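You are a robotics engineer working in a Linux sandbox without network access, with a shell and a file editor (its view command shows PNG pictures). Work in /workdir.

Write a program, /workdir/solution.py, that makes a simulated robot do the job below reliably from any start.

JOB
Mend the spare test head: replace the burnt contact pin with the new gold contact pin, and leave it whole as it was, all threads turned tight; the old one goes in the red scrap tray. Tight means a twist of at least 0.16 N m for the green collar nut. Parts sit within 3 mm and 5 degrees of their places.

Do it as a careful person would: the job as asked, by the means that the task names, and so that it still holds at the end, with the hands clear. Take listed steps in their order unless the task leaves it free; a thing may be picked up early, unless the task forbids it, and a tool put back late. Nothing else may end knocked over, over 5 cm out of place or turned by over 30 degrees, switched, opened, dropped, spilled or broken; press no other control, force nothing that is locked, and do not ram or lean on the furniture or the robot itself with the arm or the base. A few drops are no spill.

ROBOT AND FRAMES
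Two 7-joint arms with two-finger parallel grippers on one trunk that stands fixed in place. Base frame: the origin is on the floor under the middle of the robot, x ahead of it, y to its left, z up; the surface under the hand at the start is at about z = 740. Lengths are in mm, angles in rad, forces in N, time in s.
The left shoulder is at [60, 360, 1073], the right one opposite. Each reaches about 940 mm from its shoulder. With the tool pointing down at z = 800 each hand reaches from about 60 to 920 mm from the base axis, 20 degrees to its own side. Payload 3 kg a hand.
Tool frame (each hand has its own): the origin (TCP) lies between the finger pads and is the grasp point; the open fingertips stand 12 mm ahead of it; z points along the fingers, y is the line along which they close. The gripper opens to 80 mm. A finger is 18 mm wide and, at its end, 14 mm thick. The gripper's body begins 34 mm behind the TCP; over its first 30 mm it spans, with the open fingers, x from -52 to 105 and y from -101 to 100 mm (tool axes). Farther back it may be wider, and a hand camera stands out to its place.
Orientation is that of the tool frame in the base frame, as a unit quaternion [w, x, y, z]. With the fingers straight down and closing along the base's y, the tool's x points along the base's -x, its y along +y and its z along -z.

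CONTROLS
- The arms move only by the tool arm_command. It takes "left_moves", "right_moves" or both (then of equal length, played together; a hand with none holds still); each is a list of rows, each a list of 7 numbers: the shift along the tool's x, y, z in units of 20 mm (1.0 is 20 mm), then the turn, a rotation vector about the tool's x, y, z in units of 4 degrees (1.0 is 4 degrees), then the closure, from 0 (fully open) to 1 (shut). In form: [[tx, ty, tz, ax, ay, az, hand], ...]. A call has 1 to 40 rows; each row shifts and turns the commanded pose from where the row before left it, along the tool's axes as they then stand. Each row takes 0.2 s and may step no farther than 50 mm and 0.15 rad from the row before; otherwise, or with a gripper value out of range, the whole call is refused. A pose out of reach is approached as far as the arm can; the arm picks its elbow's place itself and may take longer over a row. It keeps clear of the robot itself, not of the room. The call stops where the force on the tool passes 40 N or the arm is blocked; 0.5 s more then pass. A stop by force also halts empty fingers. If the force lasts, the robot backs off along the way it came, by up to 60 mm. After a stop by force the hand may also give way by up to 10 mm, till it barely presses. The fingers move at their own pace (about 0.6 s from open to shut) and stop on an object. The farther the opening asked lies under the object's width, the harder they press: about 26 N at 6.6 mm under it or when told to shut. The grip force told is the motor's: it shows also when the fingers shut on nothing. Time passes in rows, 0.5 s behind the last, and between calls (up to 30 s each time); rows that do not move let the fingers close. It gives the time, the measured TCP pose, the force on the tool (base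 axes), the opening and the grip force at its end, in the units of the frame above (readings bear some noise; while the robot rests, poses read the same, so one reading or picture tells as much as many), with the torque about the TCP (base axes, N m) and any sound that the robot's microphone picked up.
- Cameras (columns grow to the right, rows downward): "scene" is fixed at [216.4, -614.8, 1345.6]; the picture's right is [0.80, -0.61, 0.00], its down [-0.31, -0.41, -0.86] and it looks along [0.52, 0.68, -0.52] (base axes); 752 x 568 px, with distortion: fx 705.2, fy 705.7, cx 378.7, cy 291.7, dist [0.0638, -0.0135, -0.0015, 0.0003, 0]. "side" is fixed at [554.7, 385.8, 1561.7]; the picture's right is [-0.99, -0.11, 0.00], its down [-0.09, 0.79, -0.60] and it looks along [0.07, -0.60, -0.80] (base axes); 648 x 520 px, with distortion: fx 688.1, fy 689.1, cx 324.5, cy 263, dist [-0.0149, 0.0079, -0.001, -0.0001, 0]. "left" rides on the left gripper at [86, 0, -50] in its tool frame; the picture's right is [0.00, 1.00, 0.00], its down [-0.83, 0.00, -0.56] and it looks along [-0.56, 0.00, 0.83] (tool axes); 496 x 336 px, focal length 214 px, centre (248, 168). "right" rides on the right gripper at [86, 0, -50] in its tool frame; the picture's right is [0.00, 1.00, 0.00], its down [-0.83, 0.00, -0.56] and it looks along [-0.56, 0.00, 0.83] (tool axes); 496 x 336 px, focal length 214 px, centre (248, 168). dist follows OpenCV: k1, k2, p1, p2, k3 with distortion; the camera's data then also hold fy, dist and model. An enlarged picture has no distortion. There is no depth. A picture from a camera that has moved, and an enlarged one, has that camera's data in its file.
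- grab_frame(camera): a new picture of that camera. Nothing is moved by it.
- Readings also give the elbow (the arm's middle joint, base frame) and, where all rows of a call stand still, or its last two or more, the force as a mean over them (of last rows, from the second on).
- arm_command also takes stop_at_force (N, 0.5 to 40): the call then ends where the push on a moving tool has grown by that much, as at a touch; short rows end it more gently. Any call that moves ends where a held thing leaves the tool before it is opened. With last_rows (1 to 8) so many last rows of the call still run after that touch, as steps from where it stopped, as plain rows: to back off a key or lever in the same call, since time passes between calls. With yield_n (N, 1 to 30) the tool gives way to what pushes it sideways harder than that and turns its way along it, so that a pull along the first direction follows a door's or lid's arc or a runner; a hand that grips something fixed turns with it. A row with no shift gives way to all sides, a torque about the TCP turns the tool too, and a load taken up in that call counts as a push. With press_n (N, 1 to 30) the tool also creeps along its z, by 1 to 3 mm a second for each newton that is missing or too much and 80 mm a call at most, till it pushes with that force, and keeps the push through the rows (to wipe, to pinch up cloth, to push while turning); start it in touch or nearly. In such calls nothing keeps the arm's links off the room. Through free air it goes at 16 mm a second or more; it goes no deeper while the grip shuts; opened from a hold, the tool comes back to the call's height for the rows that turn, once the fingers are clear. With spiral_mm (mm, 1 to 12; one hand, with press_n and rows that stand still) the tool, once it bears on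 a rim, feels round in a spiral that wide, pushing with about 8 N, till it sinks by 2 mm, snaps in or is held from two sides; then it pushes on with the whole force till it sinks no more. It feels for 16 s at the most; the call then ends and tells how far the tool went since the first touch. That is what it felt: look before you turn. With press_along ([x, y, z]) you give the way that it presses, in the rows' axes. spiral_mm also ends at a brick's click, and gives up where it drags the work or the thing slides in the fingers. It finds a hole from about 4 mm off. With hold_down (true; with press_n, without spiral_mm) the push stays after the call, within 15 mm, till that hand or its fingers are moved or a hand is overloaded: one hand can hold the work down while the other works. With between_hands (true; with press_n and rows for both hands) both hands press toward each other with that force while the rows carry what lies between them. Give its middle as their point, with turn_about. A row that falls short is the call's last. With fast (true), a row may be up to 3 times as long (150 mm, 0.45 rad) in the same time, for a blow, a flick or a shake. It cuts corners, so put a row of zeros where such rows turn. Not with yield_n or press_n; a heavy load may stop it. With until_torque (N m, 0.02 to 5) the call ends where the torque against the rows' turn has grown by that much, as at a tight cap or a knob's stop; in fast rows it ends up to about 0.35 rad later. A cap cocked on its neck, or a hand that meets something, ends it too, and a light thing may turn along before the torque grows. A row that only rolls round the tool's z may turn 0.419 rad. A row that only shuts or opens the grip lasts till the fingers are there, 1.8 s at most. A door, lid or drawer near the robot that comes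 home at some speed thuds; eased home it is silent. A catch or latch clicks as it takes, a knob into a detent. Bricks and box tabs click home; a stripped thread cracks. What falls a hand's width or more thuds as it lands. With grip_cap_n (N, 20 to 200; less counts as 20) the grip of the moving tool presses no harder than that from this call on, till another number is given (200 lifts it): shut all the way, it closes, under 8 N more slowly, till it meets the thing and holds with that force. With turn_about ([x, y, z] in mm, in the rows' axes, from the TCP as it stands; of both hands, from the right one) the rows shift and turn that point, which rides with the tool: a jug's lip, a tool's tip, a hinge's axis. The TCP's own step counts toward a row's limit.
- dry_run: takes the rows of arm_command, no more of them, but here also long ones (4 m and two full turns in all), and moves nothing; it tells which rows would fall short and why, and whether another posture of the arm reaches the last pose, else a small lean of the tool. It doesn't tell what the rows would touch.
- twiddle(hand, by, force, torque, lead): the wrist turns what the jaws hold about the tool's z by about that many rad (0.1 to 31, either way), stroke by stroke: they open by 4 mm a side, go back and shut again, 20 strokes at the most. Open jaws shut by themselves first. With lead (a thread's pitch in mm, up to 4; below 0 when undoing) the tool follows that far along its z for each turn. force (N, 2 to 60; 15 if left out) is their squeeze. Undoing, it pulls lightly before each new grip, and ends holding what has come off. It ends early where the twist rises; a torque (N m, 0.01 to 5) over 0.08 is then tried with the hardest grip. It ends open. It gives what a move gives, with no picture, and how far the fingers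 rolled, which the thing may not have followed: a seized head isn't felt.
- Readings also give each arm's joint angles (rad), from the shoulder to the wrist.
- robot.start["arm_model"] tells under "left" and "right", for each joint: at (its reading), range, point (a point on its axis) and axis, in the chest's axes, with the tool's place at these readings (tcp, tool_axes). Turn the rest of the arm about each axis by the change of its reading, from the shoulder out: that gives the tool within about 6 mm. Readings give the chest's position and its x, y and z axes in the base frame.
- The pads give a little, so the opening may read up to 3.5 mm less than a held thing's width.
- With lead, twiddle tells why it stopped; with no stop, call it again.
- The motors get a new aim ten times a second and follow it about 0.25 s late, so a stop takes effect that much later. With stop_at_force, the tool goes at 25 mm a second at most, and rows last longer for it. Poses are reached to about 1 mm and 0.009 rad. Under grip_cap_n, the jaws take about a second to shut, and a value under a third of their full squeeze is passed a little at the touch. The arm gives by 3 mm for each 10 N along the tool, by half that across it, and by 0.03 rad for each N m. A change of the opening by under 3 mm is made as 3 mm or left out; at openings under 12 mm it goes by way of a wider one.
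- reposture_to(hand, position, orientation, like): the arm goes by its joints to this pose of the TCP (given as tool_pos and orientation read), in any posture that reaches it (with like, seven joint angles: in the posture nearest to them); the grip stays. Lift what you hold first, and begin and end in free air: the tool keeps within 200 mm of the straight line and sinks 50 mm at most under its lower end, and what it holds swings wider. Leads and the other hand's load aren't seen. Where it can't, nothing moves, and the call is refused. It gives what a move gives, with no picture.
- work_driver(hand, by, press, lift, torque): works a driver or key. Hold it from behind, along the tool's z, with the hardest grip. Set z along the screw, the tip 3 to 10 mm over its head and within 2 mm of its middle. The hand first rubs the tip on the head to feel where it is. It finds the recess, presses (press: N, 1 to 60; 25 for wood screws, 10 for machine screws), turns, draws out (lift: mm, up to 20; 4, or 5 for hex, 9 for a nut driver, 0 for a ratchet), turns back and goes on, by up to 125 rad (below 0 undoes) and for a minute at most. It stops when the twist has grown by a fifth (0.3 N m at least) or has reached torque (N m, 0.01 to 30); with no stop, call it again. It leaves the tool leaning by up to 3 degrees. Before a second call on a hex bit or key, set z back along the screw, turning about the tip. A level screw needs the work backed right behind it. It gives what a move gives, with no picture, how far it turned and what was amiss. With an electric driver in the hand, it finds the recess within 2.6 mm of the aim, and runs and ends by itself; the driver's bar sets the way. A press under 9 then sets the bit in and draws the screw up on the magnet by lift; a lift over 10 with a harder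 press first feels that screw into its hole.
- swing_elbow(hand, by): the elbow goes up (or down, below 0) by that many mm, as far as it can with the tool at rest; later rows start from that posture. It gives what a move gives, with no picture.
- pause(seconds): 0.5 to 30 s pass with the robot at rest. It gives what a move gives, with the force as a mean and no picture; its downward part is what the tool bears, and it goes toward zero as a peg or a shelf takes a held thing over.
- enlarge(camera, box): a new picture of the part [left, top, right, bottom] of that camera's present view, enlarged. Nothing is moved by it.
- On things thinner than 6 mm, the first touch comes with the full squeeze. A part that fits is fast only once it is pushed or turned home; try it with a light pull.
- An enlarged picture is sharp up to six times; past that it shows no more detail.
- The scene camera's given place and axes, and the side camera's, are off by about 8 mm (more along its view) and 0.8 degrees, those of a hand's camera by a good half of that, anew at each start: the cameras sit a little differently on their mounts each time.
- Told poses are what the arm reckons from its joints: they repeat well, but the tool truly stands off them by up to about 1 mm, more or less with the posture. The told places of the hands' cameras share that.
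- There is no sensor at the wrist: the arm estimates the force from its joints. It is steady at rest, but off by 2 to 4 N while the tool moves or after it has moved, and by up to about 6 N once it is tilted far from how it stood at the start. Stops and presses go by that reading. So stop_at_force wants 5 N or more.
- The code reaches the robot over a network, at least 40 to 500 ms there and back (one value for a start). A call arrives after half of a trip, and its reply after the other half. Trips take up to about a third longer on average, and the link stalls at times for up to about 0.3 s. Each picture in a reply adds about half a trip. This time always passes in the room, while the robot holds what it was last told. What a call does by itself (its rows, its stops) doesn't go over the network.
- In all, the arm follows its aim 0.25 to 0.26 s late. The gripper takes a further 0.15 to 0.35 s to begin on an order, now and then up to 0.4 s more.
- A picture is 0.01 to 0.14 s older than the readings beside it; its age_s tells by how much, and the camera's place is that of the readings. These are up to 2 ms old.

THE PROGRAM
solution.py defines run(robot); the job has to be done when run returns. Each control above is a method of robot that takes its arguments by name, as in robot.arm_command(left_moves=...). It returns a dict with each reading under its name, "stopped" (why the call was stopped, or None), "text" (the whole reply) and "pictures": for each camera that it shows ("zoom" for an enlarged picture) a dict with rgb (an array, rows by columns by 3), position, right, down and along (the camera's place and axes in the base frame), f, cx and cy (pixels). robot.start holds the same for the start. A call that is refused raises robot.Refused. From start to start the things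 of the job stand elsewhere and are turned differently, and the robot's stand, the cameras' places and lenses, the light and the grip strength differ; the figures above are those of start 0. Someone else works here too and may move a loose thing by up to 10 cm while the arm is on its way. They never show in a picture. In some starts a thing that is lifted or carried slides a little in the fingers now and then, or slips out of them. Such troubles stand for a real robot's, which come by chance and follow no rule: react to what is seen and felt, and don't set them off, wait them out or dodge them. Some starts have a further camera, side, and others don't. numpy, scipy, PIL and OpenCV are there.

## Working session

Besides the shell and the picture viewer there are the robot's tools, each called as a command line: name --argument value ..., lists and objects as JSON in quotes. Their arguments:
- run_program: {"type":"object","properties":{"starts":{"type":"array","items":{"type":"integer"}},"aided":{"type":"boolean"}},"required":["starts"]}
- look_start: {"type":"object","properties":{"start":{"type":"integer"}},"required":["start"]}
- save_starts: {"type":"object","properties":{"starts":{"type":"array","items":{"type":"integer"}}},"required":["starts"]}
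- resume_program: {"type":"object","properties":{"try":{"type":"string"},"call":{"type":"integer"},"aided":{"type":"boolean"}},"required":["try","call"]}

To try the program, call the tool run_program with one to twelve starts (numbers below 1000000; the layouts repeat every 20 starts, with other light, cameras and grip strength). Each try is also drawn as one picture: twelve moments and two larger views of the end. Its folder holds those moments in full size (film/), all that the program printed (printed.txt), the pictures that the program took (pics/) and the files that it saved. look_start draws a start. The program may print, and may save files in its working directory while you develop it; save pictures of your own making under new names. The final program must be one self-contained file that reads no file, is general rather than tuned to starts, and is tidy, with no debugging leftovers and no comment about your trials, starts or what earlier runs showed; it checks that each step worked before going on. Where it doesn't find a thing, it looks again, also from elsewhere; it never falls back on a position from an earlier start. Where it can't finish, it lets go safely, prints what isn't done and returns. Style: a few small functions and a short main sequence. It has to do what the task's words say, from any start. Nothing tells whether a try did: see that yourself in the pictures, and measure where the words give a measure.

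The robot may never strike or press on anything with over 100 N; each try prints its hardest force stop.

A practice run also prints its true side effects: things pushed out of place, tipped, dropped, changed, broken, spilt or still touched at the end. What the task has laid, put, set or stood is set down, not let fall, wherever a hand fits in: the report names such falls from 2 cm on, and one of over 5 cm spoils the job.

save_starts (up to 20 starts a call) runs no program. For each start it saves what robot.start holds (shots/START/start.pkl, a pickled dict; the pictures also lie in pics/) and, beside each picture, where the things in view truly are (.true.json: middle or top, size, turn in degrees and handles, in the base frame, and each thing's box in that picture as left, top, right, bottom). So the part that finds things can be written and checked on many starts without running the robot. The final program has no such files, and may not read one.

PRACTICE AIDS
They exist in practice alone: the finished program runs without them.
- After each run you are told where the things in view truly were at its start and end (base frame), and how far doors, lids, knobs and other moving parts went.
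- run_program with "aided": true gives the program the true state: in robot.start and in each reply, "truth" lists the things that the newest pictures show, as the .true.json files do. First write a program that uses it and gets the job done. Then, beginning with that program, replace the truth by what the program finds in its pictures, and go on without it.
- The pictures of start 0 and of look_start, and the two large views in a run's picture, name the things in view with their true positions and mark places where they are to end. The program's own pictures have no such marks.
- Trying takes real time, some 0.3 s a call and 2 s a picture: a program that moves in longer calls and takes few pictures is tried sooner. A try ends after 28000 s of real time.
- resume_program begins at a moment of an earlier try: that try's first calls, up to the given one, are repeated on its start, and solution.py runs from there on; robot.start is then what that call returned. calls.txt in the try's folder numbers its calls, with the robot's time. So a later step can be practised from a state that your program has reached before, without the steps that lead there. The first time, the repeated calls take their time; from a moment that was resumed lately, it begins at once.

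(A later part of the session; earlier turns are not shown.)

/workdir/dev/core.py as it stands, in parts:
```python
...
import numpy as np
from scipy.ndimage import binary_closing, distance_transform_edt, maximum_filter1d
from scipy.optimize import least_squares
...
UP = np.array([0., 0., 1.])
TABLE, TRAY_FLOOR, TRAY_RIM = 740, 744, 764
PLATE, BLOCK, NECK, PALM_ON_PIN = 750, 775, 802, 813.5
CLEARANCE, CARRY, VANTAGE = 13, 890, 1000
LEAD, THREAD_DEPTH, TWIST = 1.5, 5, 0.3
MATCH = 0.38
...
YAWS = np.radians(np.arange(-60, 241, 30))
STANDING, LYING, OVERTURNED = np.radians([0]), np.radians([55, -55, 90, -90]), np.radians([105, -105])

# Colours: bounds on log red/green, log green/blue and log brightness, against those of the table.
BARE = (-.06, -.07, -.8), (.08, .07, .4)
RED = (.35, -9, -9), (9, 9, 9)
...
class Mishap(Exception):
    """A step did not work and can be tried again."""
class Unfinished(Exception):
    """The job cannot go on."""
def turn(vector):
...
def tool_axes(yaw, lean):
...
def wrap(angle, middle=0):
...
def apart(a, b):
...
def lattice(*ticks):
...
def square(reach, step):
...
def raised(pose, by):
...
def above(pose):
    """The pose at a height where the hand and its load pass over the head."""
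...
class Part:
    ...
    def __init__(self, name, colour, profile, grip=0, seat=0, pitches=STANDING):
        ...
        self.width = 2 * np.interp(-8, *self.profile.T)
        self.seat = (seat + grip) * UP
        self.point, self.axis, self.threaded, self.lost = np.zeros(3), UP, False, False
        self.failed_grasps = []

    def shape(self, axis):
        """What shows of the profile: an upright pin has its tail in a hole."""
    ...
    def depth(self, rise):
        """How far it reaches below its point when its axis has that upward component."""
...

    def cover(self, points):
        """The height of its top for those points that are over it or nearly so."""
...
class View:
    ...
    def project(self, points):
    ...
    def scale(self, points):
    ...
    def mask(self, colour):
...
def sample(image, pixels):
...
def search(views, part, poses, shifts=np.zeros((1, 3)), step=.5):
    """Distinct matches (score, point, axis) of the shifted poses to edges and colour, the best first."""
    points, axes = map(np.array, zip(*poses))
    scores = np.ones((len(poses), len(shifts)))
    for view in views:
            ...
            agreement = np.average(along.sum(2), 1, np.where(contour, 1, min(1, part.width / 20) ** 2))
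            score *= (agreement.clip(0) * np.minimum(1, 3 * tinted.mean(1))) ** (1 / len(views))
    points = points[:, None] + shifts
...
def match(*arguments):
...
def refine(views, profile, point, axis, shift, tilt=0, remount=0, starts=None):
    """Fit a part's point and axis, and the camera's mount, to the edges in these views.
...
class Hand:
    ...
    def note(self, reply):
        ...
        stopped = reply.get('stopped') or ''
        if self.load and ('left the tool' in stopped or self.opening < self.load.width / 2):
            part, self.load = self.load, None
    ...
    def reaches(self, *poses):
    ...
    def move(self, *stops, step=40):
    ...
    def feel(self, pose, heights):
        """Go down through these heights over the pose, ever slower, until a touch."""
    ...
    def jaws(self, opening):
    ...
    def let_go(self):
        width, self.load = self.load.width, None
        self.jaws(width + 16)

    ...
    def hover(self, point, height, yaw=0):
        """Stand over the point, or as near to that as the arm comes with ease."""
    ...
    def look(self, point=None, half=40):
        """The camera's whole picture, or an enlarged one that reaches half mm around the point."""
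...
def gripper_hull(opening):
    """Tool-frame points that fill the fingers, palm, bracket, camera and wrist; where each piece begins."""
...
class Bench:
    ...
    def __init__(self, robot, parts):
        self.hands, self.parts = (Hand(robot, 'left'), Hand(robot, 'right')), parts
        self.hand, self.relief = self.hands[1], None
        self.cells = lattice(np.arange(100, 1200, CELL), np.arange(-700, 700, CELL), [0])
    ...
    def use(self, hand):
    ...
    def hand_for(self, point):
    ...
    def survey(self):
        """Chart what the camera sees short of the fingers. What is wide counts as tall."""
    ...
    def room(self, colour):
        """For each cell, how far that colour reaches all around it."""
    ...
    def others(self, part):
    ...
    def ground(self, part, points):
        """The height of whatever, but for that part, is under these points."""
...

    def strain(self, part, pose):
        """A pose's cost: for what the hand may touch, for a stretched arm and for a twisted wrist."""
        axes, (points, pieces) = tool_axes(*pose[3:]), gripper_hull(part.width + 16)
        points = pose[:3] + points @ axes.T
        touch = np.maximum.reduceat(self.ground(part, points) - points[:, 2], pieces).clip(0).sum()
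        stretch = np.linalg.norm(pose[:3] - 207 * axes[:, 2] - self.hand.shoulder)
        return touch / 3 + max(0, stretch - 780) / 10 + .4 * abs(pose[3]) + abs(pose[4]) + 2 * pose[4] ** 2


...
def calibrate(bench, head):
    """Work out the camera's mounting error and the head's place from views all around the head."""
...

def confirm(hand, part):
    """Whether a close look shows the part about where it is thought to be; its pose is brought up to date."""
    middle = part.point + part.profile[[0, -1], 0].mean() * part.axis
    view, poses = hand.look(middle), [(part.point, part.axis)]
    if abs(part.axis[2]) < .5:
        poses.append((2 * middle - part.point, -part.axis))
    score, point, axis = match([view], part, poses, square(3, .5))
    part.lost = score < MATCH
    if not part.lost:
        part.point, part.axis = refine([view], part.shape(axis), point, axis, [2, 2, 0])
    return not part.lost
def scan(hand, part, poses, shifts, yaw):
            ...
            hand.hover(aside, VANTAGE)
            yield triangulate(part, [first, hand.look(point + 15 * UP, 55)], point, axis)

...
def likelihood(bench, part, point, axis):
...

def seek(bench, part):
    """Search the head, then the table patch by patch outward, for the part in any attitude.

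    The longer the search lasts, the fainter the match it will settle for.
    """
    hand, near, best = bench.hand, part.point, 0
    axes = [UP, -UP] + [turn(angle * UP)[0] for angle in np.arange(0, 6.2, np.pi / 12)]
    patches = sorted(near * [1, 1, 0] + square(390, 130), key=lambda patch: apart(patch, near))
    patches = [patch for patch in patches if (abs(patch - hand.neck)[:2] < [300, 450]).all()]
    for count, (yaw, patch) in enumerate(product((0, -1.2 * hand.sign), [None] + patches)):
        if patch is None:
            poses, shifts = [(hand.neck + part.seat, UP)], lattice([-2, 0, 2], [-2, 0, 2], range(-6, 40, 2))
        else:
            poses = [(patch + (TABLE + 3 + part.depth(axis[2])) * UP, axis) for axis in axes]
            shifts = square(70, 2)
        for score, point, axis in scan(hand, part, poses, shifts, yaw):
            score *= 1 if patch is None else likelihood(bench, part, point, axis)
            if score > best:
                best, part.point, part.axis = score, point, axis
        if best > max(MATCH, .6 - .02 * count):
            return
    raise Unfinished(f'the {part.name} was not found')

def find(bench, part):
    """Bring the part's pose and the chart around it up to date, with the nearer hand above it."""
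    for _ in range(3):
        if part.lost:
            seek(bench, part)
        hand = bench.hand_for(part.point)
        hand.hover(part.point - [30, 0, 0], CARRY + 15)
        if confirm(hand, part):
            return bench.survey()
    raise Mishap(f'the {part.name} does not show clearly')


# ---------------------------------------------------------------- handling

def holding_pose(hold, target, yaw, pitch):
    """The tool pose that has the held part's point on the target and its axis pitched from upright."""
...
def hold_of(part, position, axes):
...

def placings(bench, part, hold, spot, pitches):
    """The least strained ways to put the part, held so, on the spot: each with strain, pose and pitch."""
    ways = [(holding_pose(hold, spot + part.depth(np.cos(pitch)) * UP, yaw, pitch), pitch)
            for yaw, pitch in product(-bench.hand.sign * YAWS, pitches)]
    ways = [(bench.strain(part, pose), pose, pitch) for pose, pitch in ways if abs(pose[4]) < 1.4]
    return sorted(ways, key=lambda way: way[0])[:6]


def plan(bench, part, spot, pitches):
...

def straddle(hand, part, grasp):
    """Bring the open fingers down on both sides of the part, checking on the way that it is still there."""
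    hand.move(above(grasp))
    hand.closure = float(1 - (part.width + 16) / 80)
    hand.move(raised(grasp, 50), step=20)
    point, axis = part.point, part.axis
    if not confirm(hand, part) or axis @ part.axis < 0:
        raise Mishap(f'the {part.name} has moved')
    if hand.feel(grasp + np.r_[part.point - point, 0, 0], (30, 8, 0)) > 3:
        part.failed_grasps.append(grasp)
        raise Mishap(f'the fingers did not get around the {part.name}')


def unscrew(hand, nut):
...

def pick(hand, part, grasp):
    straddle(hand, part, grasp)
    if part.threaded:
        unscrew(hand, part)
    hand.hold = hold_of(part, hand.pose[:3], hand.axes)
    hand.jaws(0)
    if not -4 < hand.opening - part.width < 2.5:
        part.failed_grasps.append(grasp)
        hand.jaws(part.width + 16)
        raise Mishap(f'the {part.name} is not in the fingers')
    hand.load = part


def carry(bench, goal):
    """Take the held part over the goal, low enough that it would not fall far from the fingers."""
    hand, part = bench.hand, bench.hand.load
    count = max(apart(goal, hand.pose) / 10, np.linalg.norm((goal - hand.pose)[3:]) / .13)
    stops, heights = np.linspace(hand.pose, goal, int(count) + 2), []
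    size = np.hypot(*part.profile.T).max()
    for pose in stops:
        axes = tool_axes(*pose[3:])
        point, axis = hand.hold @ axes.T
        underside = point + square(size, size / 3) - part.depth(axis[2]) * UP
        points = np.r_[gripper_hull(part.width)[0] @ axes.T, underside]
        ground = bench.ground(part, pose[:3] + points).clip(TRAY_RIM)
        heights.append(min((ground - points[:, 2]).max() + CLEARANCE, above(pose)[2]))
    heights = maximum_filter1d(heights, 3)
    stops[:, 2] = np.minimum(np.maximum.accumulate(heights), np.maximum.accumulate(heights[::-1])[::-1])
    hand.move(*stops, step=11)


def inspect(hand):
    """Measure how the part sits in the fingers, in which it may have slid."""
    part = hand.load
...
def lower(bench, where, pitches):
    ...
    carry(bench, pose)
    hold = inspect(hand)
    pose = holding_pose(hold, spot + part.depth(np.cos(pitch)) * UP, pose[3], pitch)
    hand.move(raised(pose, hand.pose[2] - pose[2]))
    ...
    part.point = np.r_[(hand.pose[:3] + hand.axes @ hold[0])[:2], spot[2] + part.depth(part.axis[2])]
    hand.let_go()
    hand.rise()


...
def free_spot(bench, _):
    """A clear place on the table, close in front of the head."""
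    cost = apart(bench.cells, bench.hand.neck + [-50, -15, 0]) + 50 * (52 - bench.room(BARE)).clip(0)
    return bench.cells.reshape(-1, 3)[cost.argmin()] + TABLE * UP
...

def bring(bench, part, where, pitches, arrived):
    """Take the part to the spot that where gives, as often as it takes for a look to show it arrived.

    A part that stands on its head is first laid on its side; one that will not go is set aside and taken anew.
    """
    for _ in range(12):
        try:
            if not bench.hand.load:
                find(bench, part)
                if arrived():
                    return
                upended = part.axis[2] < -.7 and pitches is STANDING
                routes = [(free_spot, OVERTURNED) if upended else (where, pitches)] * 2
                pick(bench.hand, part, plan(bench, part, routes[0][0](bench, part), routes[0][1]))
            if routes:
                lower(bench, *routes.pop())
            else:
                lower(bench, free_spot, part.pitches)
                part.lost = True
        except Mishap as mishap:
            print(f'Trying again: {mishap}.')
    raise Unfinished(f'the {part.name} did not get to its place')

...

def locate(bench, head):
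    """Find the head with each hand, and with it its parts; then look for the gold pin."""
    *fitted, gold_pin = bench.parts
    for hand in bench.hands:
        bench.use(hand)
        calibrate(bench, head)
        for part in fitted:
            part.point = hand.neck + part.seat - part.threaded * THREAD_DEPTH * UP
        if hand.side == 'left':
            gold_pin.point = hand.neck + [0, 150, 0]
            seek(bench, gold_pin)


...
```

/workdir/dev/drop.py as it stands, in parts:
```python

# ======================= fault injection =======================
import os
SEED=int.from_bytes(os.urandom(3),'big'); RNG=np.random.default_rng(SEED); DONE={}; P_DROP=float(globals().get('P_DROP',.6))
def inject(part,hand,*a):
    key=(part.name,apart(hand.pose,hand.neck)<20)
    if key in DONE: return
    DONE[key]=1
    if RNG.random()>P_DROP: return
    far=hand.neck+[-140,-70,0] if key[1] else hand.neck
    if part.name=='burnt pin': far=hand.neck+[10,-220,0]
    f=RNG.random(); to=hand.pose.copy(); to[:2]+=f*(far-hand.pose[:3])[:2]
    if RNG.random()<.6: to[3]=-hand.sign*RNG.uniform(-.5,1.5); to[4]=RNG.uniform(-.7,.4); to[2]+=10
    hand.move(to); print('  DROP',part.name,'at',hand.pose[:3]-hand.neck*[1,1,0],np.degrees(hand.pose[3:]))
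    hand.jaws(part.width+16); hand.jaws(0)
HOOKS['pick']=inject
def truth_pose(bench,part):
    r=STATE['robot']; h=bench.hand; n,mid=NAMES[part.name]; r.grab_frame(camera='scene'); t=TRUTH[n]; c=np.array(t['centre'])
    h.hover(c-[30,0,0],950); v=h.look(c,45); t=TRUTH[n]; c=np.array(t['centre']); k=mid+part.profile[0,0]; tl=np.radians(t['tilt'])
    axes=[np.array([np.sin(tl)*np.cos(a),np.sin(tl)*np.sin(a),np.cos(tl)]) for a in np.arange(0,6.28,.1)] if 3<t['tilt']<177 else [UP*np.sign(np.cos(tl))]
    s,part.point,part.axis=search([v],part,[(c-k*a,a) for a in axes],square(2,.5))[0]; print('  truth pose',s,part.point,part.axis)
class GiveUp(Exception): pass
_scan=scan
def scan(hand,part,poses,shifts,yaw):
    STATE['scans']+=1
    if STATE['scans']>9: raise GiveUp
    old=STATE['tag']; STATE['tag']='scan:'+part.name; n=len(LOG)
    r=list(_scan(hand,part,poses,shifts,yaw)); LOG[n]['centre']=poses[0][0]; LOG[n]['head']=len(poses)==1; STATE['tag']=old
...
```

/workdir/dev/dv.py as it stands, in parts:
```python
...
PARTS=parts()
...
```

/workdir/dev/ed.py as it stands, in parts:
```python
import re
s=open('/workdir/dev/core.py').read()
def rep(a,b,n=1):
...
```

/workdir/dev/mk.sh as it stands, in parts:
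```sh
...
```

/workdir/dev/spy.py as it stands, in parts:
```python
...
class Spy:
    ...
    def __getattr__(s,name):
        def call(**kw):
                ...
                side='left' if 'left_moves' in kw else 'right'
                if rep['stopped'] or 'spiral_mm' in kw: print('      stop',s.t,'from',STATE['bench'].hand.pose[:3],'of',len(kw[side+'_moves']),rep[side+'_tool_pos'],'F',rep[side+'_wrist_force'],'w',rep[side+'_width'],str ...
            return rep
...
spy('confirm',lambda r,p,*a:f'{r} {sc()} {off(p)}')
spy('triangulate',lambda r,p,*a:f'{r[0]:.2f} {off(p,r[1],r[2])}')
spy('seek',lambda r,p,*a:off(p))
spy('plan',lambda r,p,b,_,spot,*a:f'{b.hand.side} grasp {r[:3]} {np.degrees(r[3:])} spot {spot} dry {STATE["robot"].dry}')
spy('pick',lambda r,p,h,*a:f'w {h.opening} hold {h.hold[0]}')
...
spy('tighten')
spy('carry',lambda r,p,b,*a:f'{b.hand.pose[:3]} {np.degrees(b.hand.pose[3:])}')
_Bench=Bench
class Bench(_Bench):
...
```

```bash
cd /workdir && cp dev/core.py dev/core_v2.py && cat > /tmp/e1.py <<'E'
import sys; sys.path.insert(0,'/workdir/dev'); import ed; from ed import *
rep("""STANDING, LYING, OVERTURNED = np.radians([0]), np.radians([55, -55, 90, -90]), np.radians([105, -105])
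""","""STANDING, LYING, OVERTURNED = np.radians([0]), np.radians([55, -55, 90, -90]), np.radians([105, -105])
ANYHOW = np.radians(np.arange(-180, 180, 30))
ATTITUDES = np.array([UP, -UP] + [(np.cos(a), np.sin(a), 0) for a in np.radians(range(0, 360, 15))])
""")
rep("""        self.seat = (seat + grip) * UP
""","""        self.middle, self.seat = self.profile[[0, -1], 0].mean(), (seat + grip) * UP
""")
rep("""    def cover(self, points):""","""    def span(self, yaw):
        \"\"\"The room that it takes between fingers that close on its point at that yaw.\"\"\"
        along = self.axis @ turn(yaw * UP)[:, 1]
        return self.width if abs(along) < .1 else 2 * max(self.depth(along), self.depth(-along))

    def cover(self, points):""")
rep("scores = np.ones((len(poses), len(shifts)))","scores = np.zeros((len(poses), len(shifts)))")
rep("score *= (agreement.clip(0) * np.minimum(1, 3 * tinted.mean(1))) ** (1 / len(views))","score += agreement * np.minimum(1, 3 * tinted.mean(1)) / len(views)")
rep("self.opening < self.load.width / 2)","self.opening < 2.5)")
rep("""        width, self.load = self.load.width, None
        self.jaws(width + 16)""","""        self.load = None
        self.jaws(min(80, self.opening + 17))""")
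rep("""    def strain(self, part, pose):
        \"\"\"A pose's cost: for what the hand may touch, for a stretched arm and for a twisted wrist.\"\"\"
        axes, (points, pieces) = tool_axes(*pose[3:]), gripper_hull(part.width + 16)
        points = pose[:3] + points @ axes.T
        touch = np.maximum.reduceat(self.ground(part, points) - points[:, 2], pieces).clip(0).sum()
        stretch = np.linalg.norm(pose[:3] - 207 * axes[:, 2] - self.hand.shoulder)
        return touch / 3 + max(0, stretch - 780) / 10 + .4 * abs(pose[3]) + abs(pose[4]) + 2 * pose[4] ** 2
""","""    def touch(self, part, pose, span):
        \"\"\"How deep the hand, opened around that span, may get into other things at this pose.\"\"\"
        points, pieces = gripper_hull(round(span) + 16)
        points = pose[:3] + points @ tool_axes(*pose[3:]).T
        return np.maximum.reduceat(self.ground(part, points) - points[:, 2], pieces).clip(0).sum()

    def strain(self, part, pose, span):
        \"\"\"A pose's cost: for what the hand may touch, for a stretched arm and for a twisted wrist.\"\"\"
        stretch = np.linalg.norm(pose[:3] - 207 * tool_axes(*pose[3:])[:, 2] - self.hand.shoulder)
        twist = .4 * abs(pose[3]) + abs(pose[4]) + 2 * pose[4] ** 2
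        return self.touch(part, pose, span) / 3 + max(0, stretch - 780) / 10 + twist
""")
repdef('confirm','''
def confirm(hand, part):
    """Whether a close look shows the part about where it is thought to be; its pose is brought up to date."""
    view = hand.look(part.point + part.middle * part.axis)
    score, point, axis = match([view], part, [(part.point, part.axis)], square(3, .5))
    part.lost = score < MATCH
    if not part.lost:
        part.point, _ = refine([view], part.shape(axis), point, axis, [2, 2, 0])
    return not part.lost
''')
repdef('scan','''
def scan(bench, part, spot, reach):
    """Score, point and axis of the best match within reach of the spot, in views from three sides."""
    hand, views, places, best = bench.hand_for(spot), [], [], (0, spot, UP)
    for yaw in -1, 0, 1:
        stand = np.minimum(spot - 90 * turn(yaw * UP)[:, 0], hand.neck + [120, np.inf, 0])
        hand.hover(stand, VANTAGE, yaw)
        views.append(hand.look(spot + 20 * UP, reach + 25))
    poses = [(spot + (3 + part.depth(axis[2])) * UP, axis) for axis in ATTITUDES]
    for view in views:
        shifts = square(reach, 2)
        tinted = cv2.blur(view.mask(part.colour), (int(40 * view.scale(spot)),) * 2)
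        shifts = shifts[sample(tinted, view.project(spot + 15 * UP + shifts)[None])[0] > .01]
        for score, point, axis in islice(search([view], part, poses, shifts, 2), 3) if len(shifts) else ():
            middle = point + part.middle * axis
            if score > .9 * MATCH and all(apart(middle, place) > 8 for place in places):
                places.append(middle)
                matches = triangulate(part, views, middle, view.eye - middle)
                best = max([best] + [(score * likelihood(bench, part, *pose), *pose) for score, *pose in matches],
                           key=lambda found: found[0])
    return best
''')
repdef('triangulate','''
def triangulate(part, views, middle, ray):
    """The best few scores, points and axes, in all these views, of a part whose middle is near this ray."""
    shifts = (np.arange(-8, 40, 2.5)[:, None, None] * ray / ray[2] + square(6, 2)).reshape(-1, 3)
    poses = [(middle - part.middle * axis, axis) for axis in ATTITUDES]
    for score, point, axis in islice(search(views, part, poses, shifts, 2), 3):
        for step in (2, 1, 1) if score > .7 * MATCH else ():
            axes = [turn(vector) @ axis for vector in .1 * step * square(1, 1)[:, :2] @ null_space([axis]).T]
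            poses = [(point + part.middle * (axis - other), other) for other in axes]
            score, point, axis = match(views, part, poses, step * lattice(*[range(-2, 3)] * 3), step)
        if score > .7 * MATCH:
            point, axis = refine(views, part.shape(axis), point, axis, [1, 1, 1], .1)
            yield score, point, np.sign(axis[2]) * UP if abs(axis[2]) > .99 else axis
''')
rep("from scipy.ndimage","from scipy.linalg import null_space\nfrom scipy.ndimage")
repdef('seek','''
def seek(bench, part):
    """Search the head and the table, patch by patch outward, for the part in any attitude.

    The longer the search lasts, the fainter the match it will settle for.
    """
    near, neck, best = part.point, bench.hand.neck, 0
    patches = [(spot, 70) for spot in np.r_[near[:2], TABLE] + square(390, 130)
               if (abs(spot - neck + [50, 0, 0]) < [250, 450, 99]).all()] + [(seat_spot(bench, part), 24)]
    patches.sort(key=lambda patch: apart(patch[0], near) + patch[1])
    for count, (spot, reach) in enumerate(patches):
        score, point, axis = scan(bench, part, spot, reach)
        if score > .8 * MATCH and reach > 24:
            score, point, axis = scan(bench, part, point - part.depth(axis[2]) * UP, 24)
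        if score > best:
            best, part.point, part.axis = score, point, axis
        if best > max(MATCH, .5 - .02 * count):
            part.lost = False
            return
    raise Unfinished(f'the {part.name} was not found')
''')
repdef('find','''
def find(bench, part):
    """Bring the part's pose and the chart around it up to date, with the nearer hand above it."""
    def visit():
        bench.hand_for(part.point).hover(part.point - [30, 0, 0], CARRY + 15)
        return bench.hand

    if part.lost or not confirm(visit(), part):
        seek(bench, part)
        visit()
    bench.survey()
''')
repdef('holding_pose','''
def holding_pose(part, hold, spot, yaw, pitch):
    """The tool pose that has the part, held so, resting on the spot with its axis pitched from upright."""
    offset, axis = hold
    lean = wrap(np.arctan2(-axis[0], -axis[2]) - pitch)
    axes = tool_axes(yaw, lean)
    return np.r_[spot + part.depth(axes[2] @ axis) * UP - axes @ offset, yaw, lean]
''')
repdef('placings','''
def placings(bench, part, hold, spot, pitches):
    """The least strained ways to put the part, held so, on the spot: each with strain, pose and pitch."""
    ways = [(holding_pose(part, hold, spot, yaw, pitch), pitch)
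            for yaw, pitch in product(-bench.hand.sign * YAWS, pitches)]
    ways = [(bench.strain(part, pose, part.width), pose, pitch) for pose, pitch in ways if abs(pose[4]) < 1.4]
    return sorted(ways, key=lambda way: way[0])[:6]
''')
repdef('plan','''
def plan(bench, part, spot, pitches, leeway):
    """The least strained grasp that gets the part to the spot and touches nothing by more than the leeway."""
    hand, yaws, options = bench.hand, -bench.hand.sign * YAWS, []
    foot, top = part.point[2] - part.depth(part.axis[2]), part.point[2] + part.depth(-part.axis[2])
    if abs(part.axis[2]) < 1:
        sides = np.arange(0, 6.2, np.pi / 6 if pitches is ANYHOW else np.pi)
        yaws = wrap(np.arctan2(part.axis[1], part.axis[0]) + sides, -1.6 * hand.sign)
    for yaw, lean in product(yaws, np.radians([0] if part.threaded else range(-45, 31, 15))):
        heights = (part.point[2], foot + 12 * np.cos(lean) + 9 * abs(np.sin(lean)) + 2,
                   part.threaded * PALM_ON_PIN, (pitches is ANYHOW) * (top - 12))
        grasp = np.r_[part.point[:2], max(heights), yaw, lean]
        if bench.touch(part, grasp, part.span(yaw)) < leeway:
            cost = bench.strain(part, grasp, part.span(yaw))
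            cost += 4 * sum(abs(grasp - old)[3:].max() < .2 for old in part.failed_grasps)
            hold = hold_of(part, grasp[:3], tool_axes(yaw, lean))
            options += [(cost + way[0], grasp, way[1]) for way in placings(bench, part, hold, spot, pitches)]
    options.sort(key=lambda option: option[0])
    return next((grasp for _, grasp, end in options[:40] if hand.reaches(grasp, end)), None)
''')
repdef('straddle','''
def straddle(hand, part, grasp):
    """Bring the open fingers down on both sides of the part, checking on the way that it is still there."""
    hand.move(above(grasp))
    hand.closure = max(0., 1 - float(part.span(grasp[3]) + 16) / 80)
    hand.move(raised(grasp, 50), step=20)
    point = part.point
    if not confirm(hand, part):
        raise Mishap(f'the {part.name} has moved')
    if hand.feel(grasp + np.r_[part.point - point, 0, 0], (30, 8, 0)) > 3:
        raise Mishap(f'the fingers did not get around the {part.name}')
''')
repdef('pick','''
def pick(hand, part, grasp):
    part.failed_grasps.append(grasp)
    straddle(hand, part, grasp)
    if part.threaded:
        unscrew(hand, part)
    hand.hold, span = hold_of(part, hand.pose[:3], hand.axes), part.span(grasp[3])
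    hand.jaws(0)
    if not (span - 4 if span == part.width else 3) < hand.opening < span + 2.5:
        hand.let_go()
        raise Mishap(f'the {part.name} is not in the fingers')
    hand.load = part


def take(bench, part, where, pitches):
    """Pick the part up and tell where and how to put it down.

    One on its head is first laid on its side. One that is hemmed in is first shifted, or else its neighbour.
    """
    rise, neck = part.axis[2], bench.hand.neck
    routes = [(part, free_spot, OVERTURNED) if rise < -.7 and pitches is STANDING else (part, where, pitches),
              (part, free_spot, ANYHOW if abs(rise) < .7 else part.pitches)]
    routes += [(other, free_spot, STANDING) for other in bench.others(part)
               if other.pitches is STANDING and apart(other.point, part.point) < 50 < apart(other.point, neck)]
    first = len(part.failed_grasps) // 2 % len(routes)
    for leeway, (thing, where, pitches) in product((10, 60), routes[first:] + routes[:first]):
        grasp = plan(bench, thing, where(bench, thing), pitches, leeway)
        if grasp is not None:
            pick(bench.hand, thing, grasp)
            part.failed_grasps.clear()
            return where, pitches
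    raise Unfinished(f'the {part.name} is out of reach')
''')
rep("gripper_hull(part.width)[0]","gripper_hull(round(hand.opening))[0]")
rep("pose = holding_pose(hold, spot + part.depth(np.cos(pitch)) * UP, pose[3], pitch)","pose = holding_pose(part, hold, spot, pose[3], pitch)")
rep("""    hold = inspect(hand)
""","""    hold = hand.hold if pitches is ANYHOW else inspect(hand)
""")
rep("""    hand.let_go()
    hand.rise()
""","""    part.lost = pitches is ANYHOW
    hand.let_go()
    hand.rise()
""")
repdef('bring','''
def bring(bench, part, where, pitches, arrived):
    """Take the part to the spot that where gives, as often as it takes for a look to show it arrived.

    What will not go down there is set aside, looked at and taken anew.
    """
    for _ in range(16):
        try:
            if not bench.hand.load:
                find(bench, part)
                if arrived():
                    return
                routes = [take(bench, part, where, pitches)] * 2
            if routes:
                lower(bench, *routes.pop())
            else:
                lower(bench, free_spot, bench.hand.load.pitches)
                part.lost = True
        except Mishap as mishap:
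            print(f'Trying again: {mishap}.')
    raise Unfinished(f'the {part.name} did not get to its place')
''')
repdef('locate','''
def locate(bench, head):
    """Find the head with each hand, and with it its parts; then look for the gold pin."""
    *fitted, gold_pin = bench.parts
    for hand in bench.hands[::-1]:
        bench.use(hand)
        calibrate(bench, head)
    for part in fitted:
        part.point = hand.neck + part.seat - part.threaded * THREAD_DEPTH * UP
    gold_pin.point = hand.neck + [0, 150, 0]
    seek(bench, gold_pin)
''')
rep("(52 - bench.room(BARE))","(60 - bench.room(BARE))")
save()
E
python /tmp/e1.py && python - <<'E'
s=open('/workdir/dev/spy.py').read()
s=s.replace("""spy('triangulate',lambda r,p,*a:f'{r[0]:.2f} {off(p,r[1],r[2])}')""","""_tri=triangulate
def triangulate(part,*a):
    r=list(_tri(part,*a)); STATE.setdefault('cands',[]).extend('%.2f/%d'%(x[0],np.degrees(np.arccos(np.clip(x[2][2],-1,1))))+('*' if TRUTH.get(NAMES[part.name][0]) and np.linalg.norm(x[1]+part.middle*x[2]-TRUTH[NAMES[part.name][0]]['centre'])<8 else '') for x in r); return r
def scanned(r,p,b,spot,reach):
    c=sorted(STATE.pop('cands',[]),reverse=True); LOG[-1]['scan']=(spot,reach,[(o.name,o.point,o.axis) for o in b.others(p)]); t=time.process_time()-STATE.get('cpu',0); STATE['cpu']=time.process_time()
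    return f'{spot.round()} {reach} cpu {t:.0f} -> {r[0]:.2f} '+(off(p,r[1],r[2]) if r[0] else '')+' '+' '.join(c[:6])
spy('scan',scanned)""")
s=s.replace("""spy('plan',lambda r,p,b,_,spot,*a:f'{b.hand.side} grasp {r[:3]} {np.degrees(r[3:])} spot {spot} dry {STATE["robot"].dry}')""","""spy('plan',lambda r,p,b,_,spot,pit,lee:f'{b.hand.side} '+('NONE' if r is None else f'grasp {r[:3]} {np.degrees(r[3:])} touch {b.touch(p,r,p.span(r[3])):.0f}')+f' spot {spot} n {len(pit)} lee {lee} dry {STATE["robot"].dry}')""")
s=s.replace("if rep['stopped'] or 'spiral_mm' in kw:","if (rep['stopped'] and 'as much as was asked' not in rep['stopped']) or 'spiral_mm' in kw:")
s=s.replace("spy('carry',lambda r,p,b,*a:f'{b.hand.pose[:3]} {np.degrees(b.hand.pose[3:])}')\n","")
open('/workdir/dev/spy.py','w').write(s)
open('/workdir/dev/drop.py','w').write('''
# ======================= fault injection =======================
import os
SEED=int.from_bytes(os.urandom(3),'big'); RNG=np.random.default_rng(SEED); DONE={}; P_DROP=.6
_carry=carry
def carry(bench,goal):
    hand=bench.hand; part=hand.load; key=(part.name,apart(hand.pose,hand.neck)<20)
    if key not in DONE:
        DONE[key]=1
        if RNG.random()<P_DROP and apart(goal,hand.pose)>30:
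            to=hand.pose+RNG.uniform(.05,.95)*(goal-hand.pose)
            if RNG.random()<.7: to[3]=-hand.sign*RNG.uniform(-.8,1.5); to[4]=RNG.choice([-1,1])*RNG.uniform(.3,.8)
            _carry(bench,to); print('  DROP',part.name,'at',hand.pose[:3]-hand.neck*[1,1,0],np.degrees(hand.pose[3:]))
            hand.jaws(part.width+16); hand.jaws(0)
    _carry(bench,goal)
_scan=scan
def scan(bench,part,*a):
    t=TRUTH.get(NAMES[part.name][0])
    if t and t['centre'][2]<700: raise Unfinished('ON THE FLOOR')
    STATE['scans']=STATE.get('scans',0)+1
    if STATE['scans']>16: raise Unfinished('SEEK FAILED')
    return _scan(bench,part,*a)
_seek=seek
def seek(bench,part):
    STATE['scans']=0; _seek(bench,part)
''')
E
sh dev/mk.sh dev/drop.py; python -m pyflakes dev/core.py 2>&1 | head; awk 'length>115' dev/core.py
```

```text
python3.13: No module named pyflakes
```

```bash
cd /workdir && cat > /tmp/e2.py <<'E'
import sys; sys.path.insert(0,'/workdir/dev'); import ed; from ed import *
rep("""        self.failed_grasps = []
""","")
rep("self.hand, self.relief = self.hands[1], None","self.hand, self.relief, self.failed_grasps = self.hands[1], None, []")
rep("""    part.failed_grasps.append(grasp)
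    straddle""","    straddle")
rep("""            pick(bench.hand, thing, grasp)
            part.failed_grasps.clear()""","""            bench.failed_grasps.append(grasp)
            pick(bench.hand, thing, grasp)
            bench.failed_grasps.clear()""")
rep("part.failed_grasps","bench.failed_grasps",2)
save()
E
python /tmp/e2.py; grep -n failed_grasps dev/core.py; sh dev/mk.sh dev/drop.py
```

```text
386:        self.hand, self.relief, self.failed_grasps = self.hands[1], None, []
605:            cost += 4 * sum(abs(grasp - old)[3:].max() < .2 for old in bench.failed_grasps)
655:    first = len(bench.failed_grasps) // 2 % len(routes)
659:            bench.failed_grasps.append(grasp)
661:            bench.failed_grasps.clear()
```

run_program --starts '[13,14,16]' --aided true

```text
start 13: the program crashed; ended at 61 s after 39 calls; force stops 0; side effects: none; picture: runs/021_start13/film.png
truly, at the start (base frame, mm): gold contact pin middle [646.0, 274.0, 775.0], turned -59.0 degrees; steel nose sleeve middle [550.0, 90.0, 817.0], turned -90.0 degrees; green collar nut middle [550.0, 90.0, 803.0], turned -90.0 degrees; burnt contact pin middle [550.0, 90.0, 817.0], turned -90.0 degrees; red scrap tray top [560.0, -130.0, 744.0], turned -90.0 degrees; leaflet middle [808.0, -50.0, 873.0], turned -86.0 degrees; spare pin block middle [635.0, 293.0, 750.0], turned -59.0 degrees; red scrap tray middle [560.0, -130.0, 752.0], turned -90.0 degrees
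truly, at the end (base frame, mm): gold contact pin middle [646.0, 274.0, 775.0], turned -59.0 degrees; steel nose sleeve middle [550.0, 90.0, 817.0], turned -90.0 degrees; green collar nut middle [550.0, 90.0, 803.0], turned -90.0 degrees; burnt contact pin middle [550.0, 90.0, 817.0], turned -90.0 degrees; red scrap tray top [560.0, -130.0, 744.0], turned -90.0 degrees; spare pin block middle [635.0, 293.0, 750.0], turned -59.0 degrees; red scrap tray middle [560.0, -130.0, 752.0], turned -90.0 degrees; leaflet middle [808.0, -50.0, 873.0], turned -86.0 degrees
   2.1 #2 find_head test head: [555.  90. 802.] [0.72] tint [ 12.  15. 477.]
  23.2 #8 calibrate test head: [549.7  91.5 802. ] [ 0.  -3.3 -0.1] [ 0.2  0.4 -0.1] [0.68, 0.69, 0.65, 0.67, 0.68, 0.68, 0.69, 0.66, 0.66, 0.68, 0.68, 0.68] mid [549.7  91.5 809.2] tilt 0.0 | err [-0.3  1.5 -7.8] true tilt 0
  30.3 #10 find_head test head: [542.   98.5 802. ] [0.68] tint [ 13.  14. 464.]
  51.2 #16 calibrate test head: [550.   90.7 802. ] [-3.   3.4  7. ] [-0.4 -0.8  0.7] [0.64, 0.69, 0.69, 0.67, 0.65, 0.64, 0.69, 0.69, 0.67, 0.64, 0.62, 0.68] mid [550.   90.7 809.2] tilt 0.0 | err [ 0.   0.7 -7.8] true tilt 0
Traceback (most recent call last):
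  File "solution.py", line 922, in run
    try: _run(STATE['robot'])
         ~~~~^^^^^^^^^^^^^^^^
  File "solution.py", line 842, in run
    step(bench, part)
    ~~~~^^^^^^^^^^^^^
  File "solution.py", line 825, in locate
    seek(bench, gold_pin)
    ~~~~^^^^^^^^^^^^^^^^^
  File "solution.py", line 949, in seek
    STATE['scans']=0; _seek(bench,part)
                      ~~~~~^^^^^^^^^^^^
  File "solution.py", line 890, in g
    try: r=f(*a,**k)
           ~^^^^^^^^
  File "solution.py", line 546, in seek
    score, point, axis = scan(bench, part, spot, reach)
                         ~~~~^^^^^^^^^^^^^^^^^^^^^^^^^^
  File "solution.py", line 946, in scan
    return _scan(bench,part,*a)
  File "solution.py", line 892, in g
    print('%6.1f #%d %s %s:'%(STATE['robot'].t,len(LOG),name,part.name if part else ''),after(r,part,*a) if after else '',flush=True)
                                                                                        ~~~~~^^^^^^^^^^^
TypeError: scanned() takes 5 positional arguments but 6 were given

start 14: the program crashed; ended at 45 s after 37 calls; force stops 0; side effects: none; picture: runs/021_start14/film.png
truly, at the start (base frame, mm): gold contact pin middle [613.0, 285.0, 775.0], turned -104.0 degrees; steel nose sleeve middle [550.0, 90.0, 817.0], turned -90.0 degrees; green collar nut middle [550.0, 90.0, 803.0], turned -90.0 degrees; burnt contact pin middle [550.0, 90.0, 817.0], turned -90.0 degrees; red scrap tray top [560.0, -130.0, 744.0], turned -90.0 degrees; red scrap tray middle [560.0, -130.0, 752.0], turned -90.0 degrees; spare pin block middle [618.0, 306.0, 750.0], turned -104.0 degrees; leaflet middle [776.0, -73.0, 873.0], turned -76.0 degrees
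truly, at the end (base frame, mm): gold contact pin middle [613.0, 285.0, 775.0], turned -104.0 degrees; steel nose sleeve middle [550.0, 90.0, 817.0], turned -90.0 degrees; green collar nut middle [550.0, 90.0, 803.0], turned -90.0 degrees; burnt contact pin middle [550.0, 90.0, 817.0], turned -90.0 degrees; red scrap tray top [560.0, -130.0, 744.0], turned -90.0 degrees; spare pin block middle [618.0, 306.0, 750.0], turned -104.0 degrees; red scrap tray middle [560.0, -130.0, 752.0], turned -90.0 degrees; leaflet middle [776.0, -73.0, 873.0], turned -76.0 degrees
   1.6 #2 find_head test head: [550.  88. 802.] [0.63] tint [ 10.  15. 485.]
  16.8 #8 calibrate test head: [549.   90.1 802. ] [ 4.   5.8 -2.5] [ 1.  -0.5 -0.3] [0.71, 0.68, 0.65, 0.63, 0.63, 0.71, 0.68, 0.66, 0.62, 0.63, 0.68, 0.67] mid [549.   90.1 809.2] tilt 0.0 | err [-1.   0.1 -7.8] true tilt 0
  22.8 #10 find_head test head: [553.5  80.5 802. ] [0.62] tint [ 10.  18. 485.]
  38.0 #16 calibrate test head: [549.3  89.8 802. ] [ 4.9 -0.5 -7.6] [0.6 0.1 0. ] [0.64, 0.66, 0.67, 0.69, 0.66, 0.64, 0.66, 0.66, 0.67, 0.67, 0.65, 0.67] mid [549.3  89.8 809.2] tilt 0.0 | err [-0.7 -0.2 -7.8] true tilt 0
Traceback (most recent call last):
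  File "solution.py", line 922, in run
    try: _run(STATE['robot'])
         ~~~~^^^^^^^^^^^^^^^^
  File "solution.py", line 842, in run
    step(bench, part)
    ~~~~^^^^^^^^^^^^^
  File "solution.py", line 825, in locate
    seek(bench, gold_pin)
    ~~~~^^^^^^^^^^^^^^^^^
  File "solution.py", line 949, in seek
    STATE['scans']=0; _seek(bench,part)
                      ~~~~~^^^^^^^^^^^^
  File "solution.py", line 890, in g
    try: r=f(*a,**k)
           ~^^^^^^^^
  File "solution.py", line 546, in seek
    score, point, axis = scan(bench, part, spot, reach)
                         ~~~~^^^^^^^^^^^^^^^^^^^^^^^^^^
  File "solution.py", line 946, in scan
    return _scan(bench,part,*a)
  File "solution.py", line 892, in g
    print('%6.1f #%d %s %s:'%(STATE['robot'].t,len(LOG),name,part.name if part else ''),after(r,part,*a) if after else '',flush=True)
                                                                                        ~~~~~^^^^^^^^^^^
TypeError: scanned() takes 5 positional arguments but 6 were given

start 16: the program crashed; ended at 60 s after 39 calls; force stops 0; side effects: none; picture: runs/021_start16/film.png
truly, at the start (base frame, mm): gold contact pin middle [495.0, 47.0, 775.0], turned -118.0 degrees; steel nose sleeve middle [600.0, -60.0, 817.0], turned -90.0 degrees; green collar nut middle [600.0, -60.0, 803.0], turned -90.0 degrees; burnt contact pin middle [600.0, -60.0, 817.0], turned -90.0 degrees; red scrap tray top [610.0, -280.0, 744.0], turned -90.0 degrees; leaflet middle [774.0, -305.0, 873.0], turned -89.0 degrees; red scrap tray middle [610.0, -280.0, 752.0], turned -90.0 degrees; spare pin block middle [506.0, 66.0, 750.0], turned -118.0 degrees
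truly, at the end (base frame, mm): gold contact pin middle [495.0, 47.0, 775.0], turned -118.0 degrees; steel nose sleeve middle [600.0, -60.0, 817.0], turned -90.0 degrees; green collar nut middle [600.0, -60.0, 803.0], turned -90.0 degrees; burnt contact pin middle [600.0, -60.0, 817.0], turned -90.0 degrees; red scrap tray top [610.0, -280.0, 744.0], turned -90.0 degrees; spare pin block middle [506.0, 66.0, 750.0], turned -118.0 degrees; red scrap tray middle [610.0, -280.0, 752.0], turned -90.0 degrees; leaflet middle [774.0, -305.0, 873.0], turned -89.0 degrees
   2.1 #2 find_head test head: [603.5 -59.5 802. ] [0.63] tint [ 14.  14. 488.]
  23.2 #8 calibrate test head: [600.9 -59.7 802. ] [-0.6 -2.8  6.6] [-0.  -0.1 -0.2] [0.74, 0.66, 0.67, 0.68, 0.7, 0.74, 0.66, 0.68, 0.68, 0.69, 0.72, 0.65] mid [600.9 -59.7 809.2] tilt 0.0 | err [ 0.9  0.3 -7.8] true tilt 0
  28.6 #10 find_head test head: [607.5 -58.  802. ] [0.69] tint [ 10.  14. 486.]
  49.9 #16 calibrate test head: [600.2 -59.7 802. ] [-1.5 -5.1 -1.5] [0.2 0.  0.5] [0.64, 0.71, 0.67, 0.7, 0.67, 0.64, 0.71, 0.68, 0.7, 0.67, 0.64, 0.7] mid [600.2 -59.7 809.2] tilt 0.0 | err [ 0.2  0.3 -7.8] true tilt 0
Traceback (most recent call last):
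  File "solution.py", line 922, in run
    try: _run(STATE['robot'])
         ~~~~^^^^^^^^^^^^^^^^
  File "solution.py", line 842, in run
    step(bench, part)
    ~~~~^^^^^^^^^^^^^
  File "solution.py", line 825, in locate
    seek(bench, gold_pin)
    ~~~~^^^^^^^^^^^^^^^^^
  File "solution.py", line 949, in seek
    STATE['scans']=0; _seek(bench,part)
                      ~~~~~^^^^^^^^^^^^
  File "solution.py", line 890, in g
    try: r=f(*a,**k)
           ~^^^^^^^^
  File "solution.py", line 546, in seek
    score, point, axis = scan(bench, part, spot, reach)
                         ~~~~^^^^^^^^^^^^^^^^^^^^^^^^^^
  File "solution.py", line 946, in scan
    return _scan(bench,part,*a)
  File "solution.py", line 892, in g
    print('%6.1f #%d %s %s:'%(STATE['robot'].t,len(LOG),name,part.name if part else ''),after(r,part,*a) if after else '',flush=True)
                                                                                        ~~~~~^^^^^^^^^^^
TypeError: scanned() takes 5 positional arguments but 6 were given
```

```bash
cd /workdir && sed -i 's/def scanned(r,p,b,spot,reach)/def scanned(r,p,b,_,spot,reach)/' dev/spy.py && sh dev/mk.sh dev/drop.py && cat > /tmp/t2.py <<'E'
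import sys; sys.path.insert(0,'dev')
from dv import *
L=load('020_start8'); p=PARTS['nose sleeve']
vs=[view(L[67]),view(L[68]),view(L[98])]
m=np.array([521.,36,757]); t=time.time()
for r in triangulate(p,vs,m,vs[0].eye-m): print(r[0],r[1]+p.middle*r[2],r[2])
print(time.time()-t)
E
python /tmp/t2.py
```

```text
0.3924398863919112 [523.18  39.03 764.05] [ 0.98 -0.06  0.18]
0.36086495065539725 [517.83  40.36 752.05] [-0.03 -1.   -0.02]
0.49783757649641236 [518.23  38.36 752.83] [ 0.1   0.99 -0.08]
5.017598628997803
```

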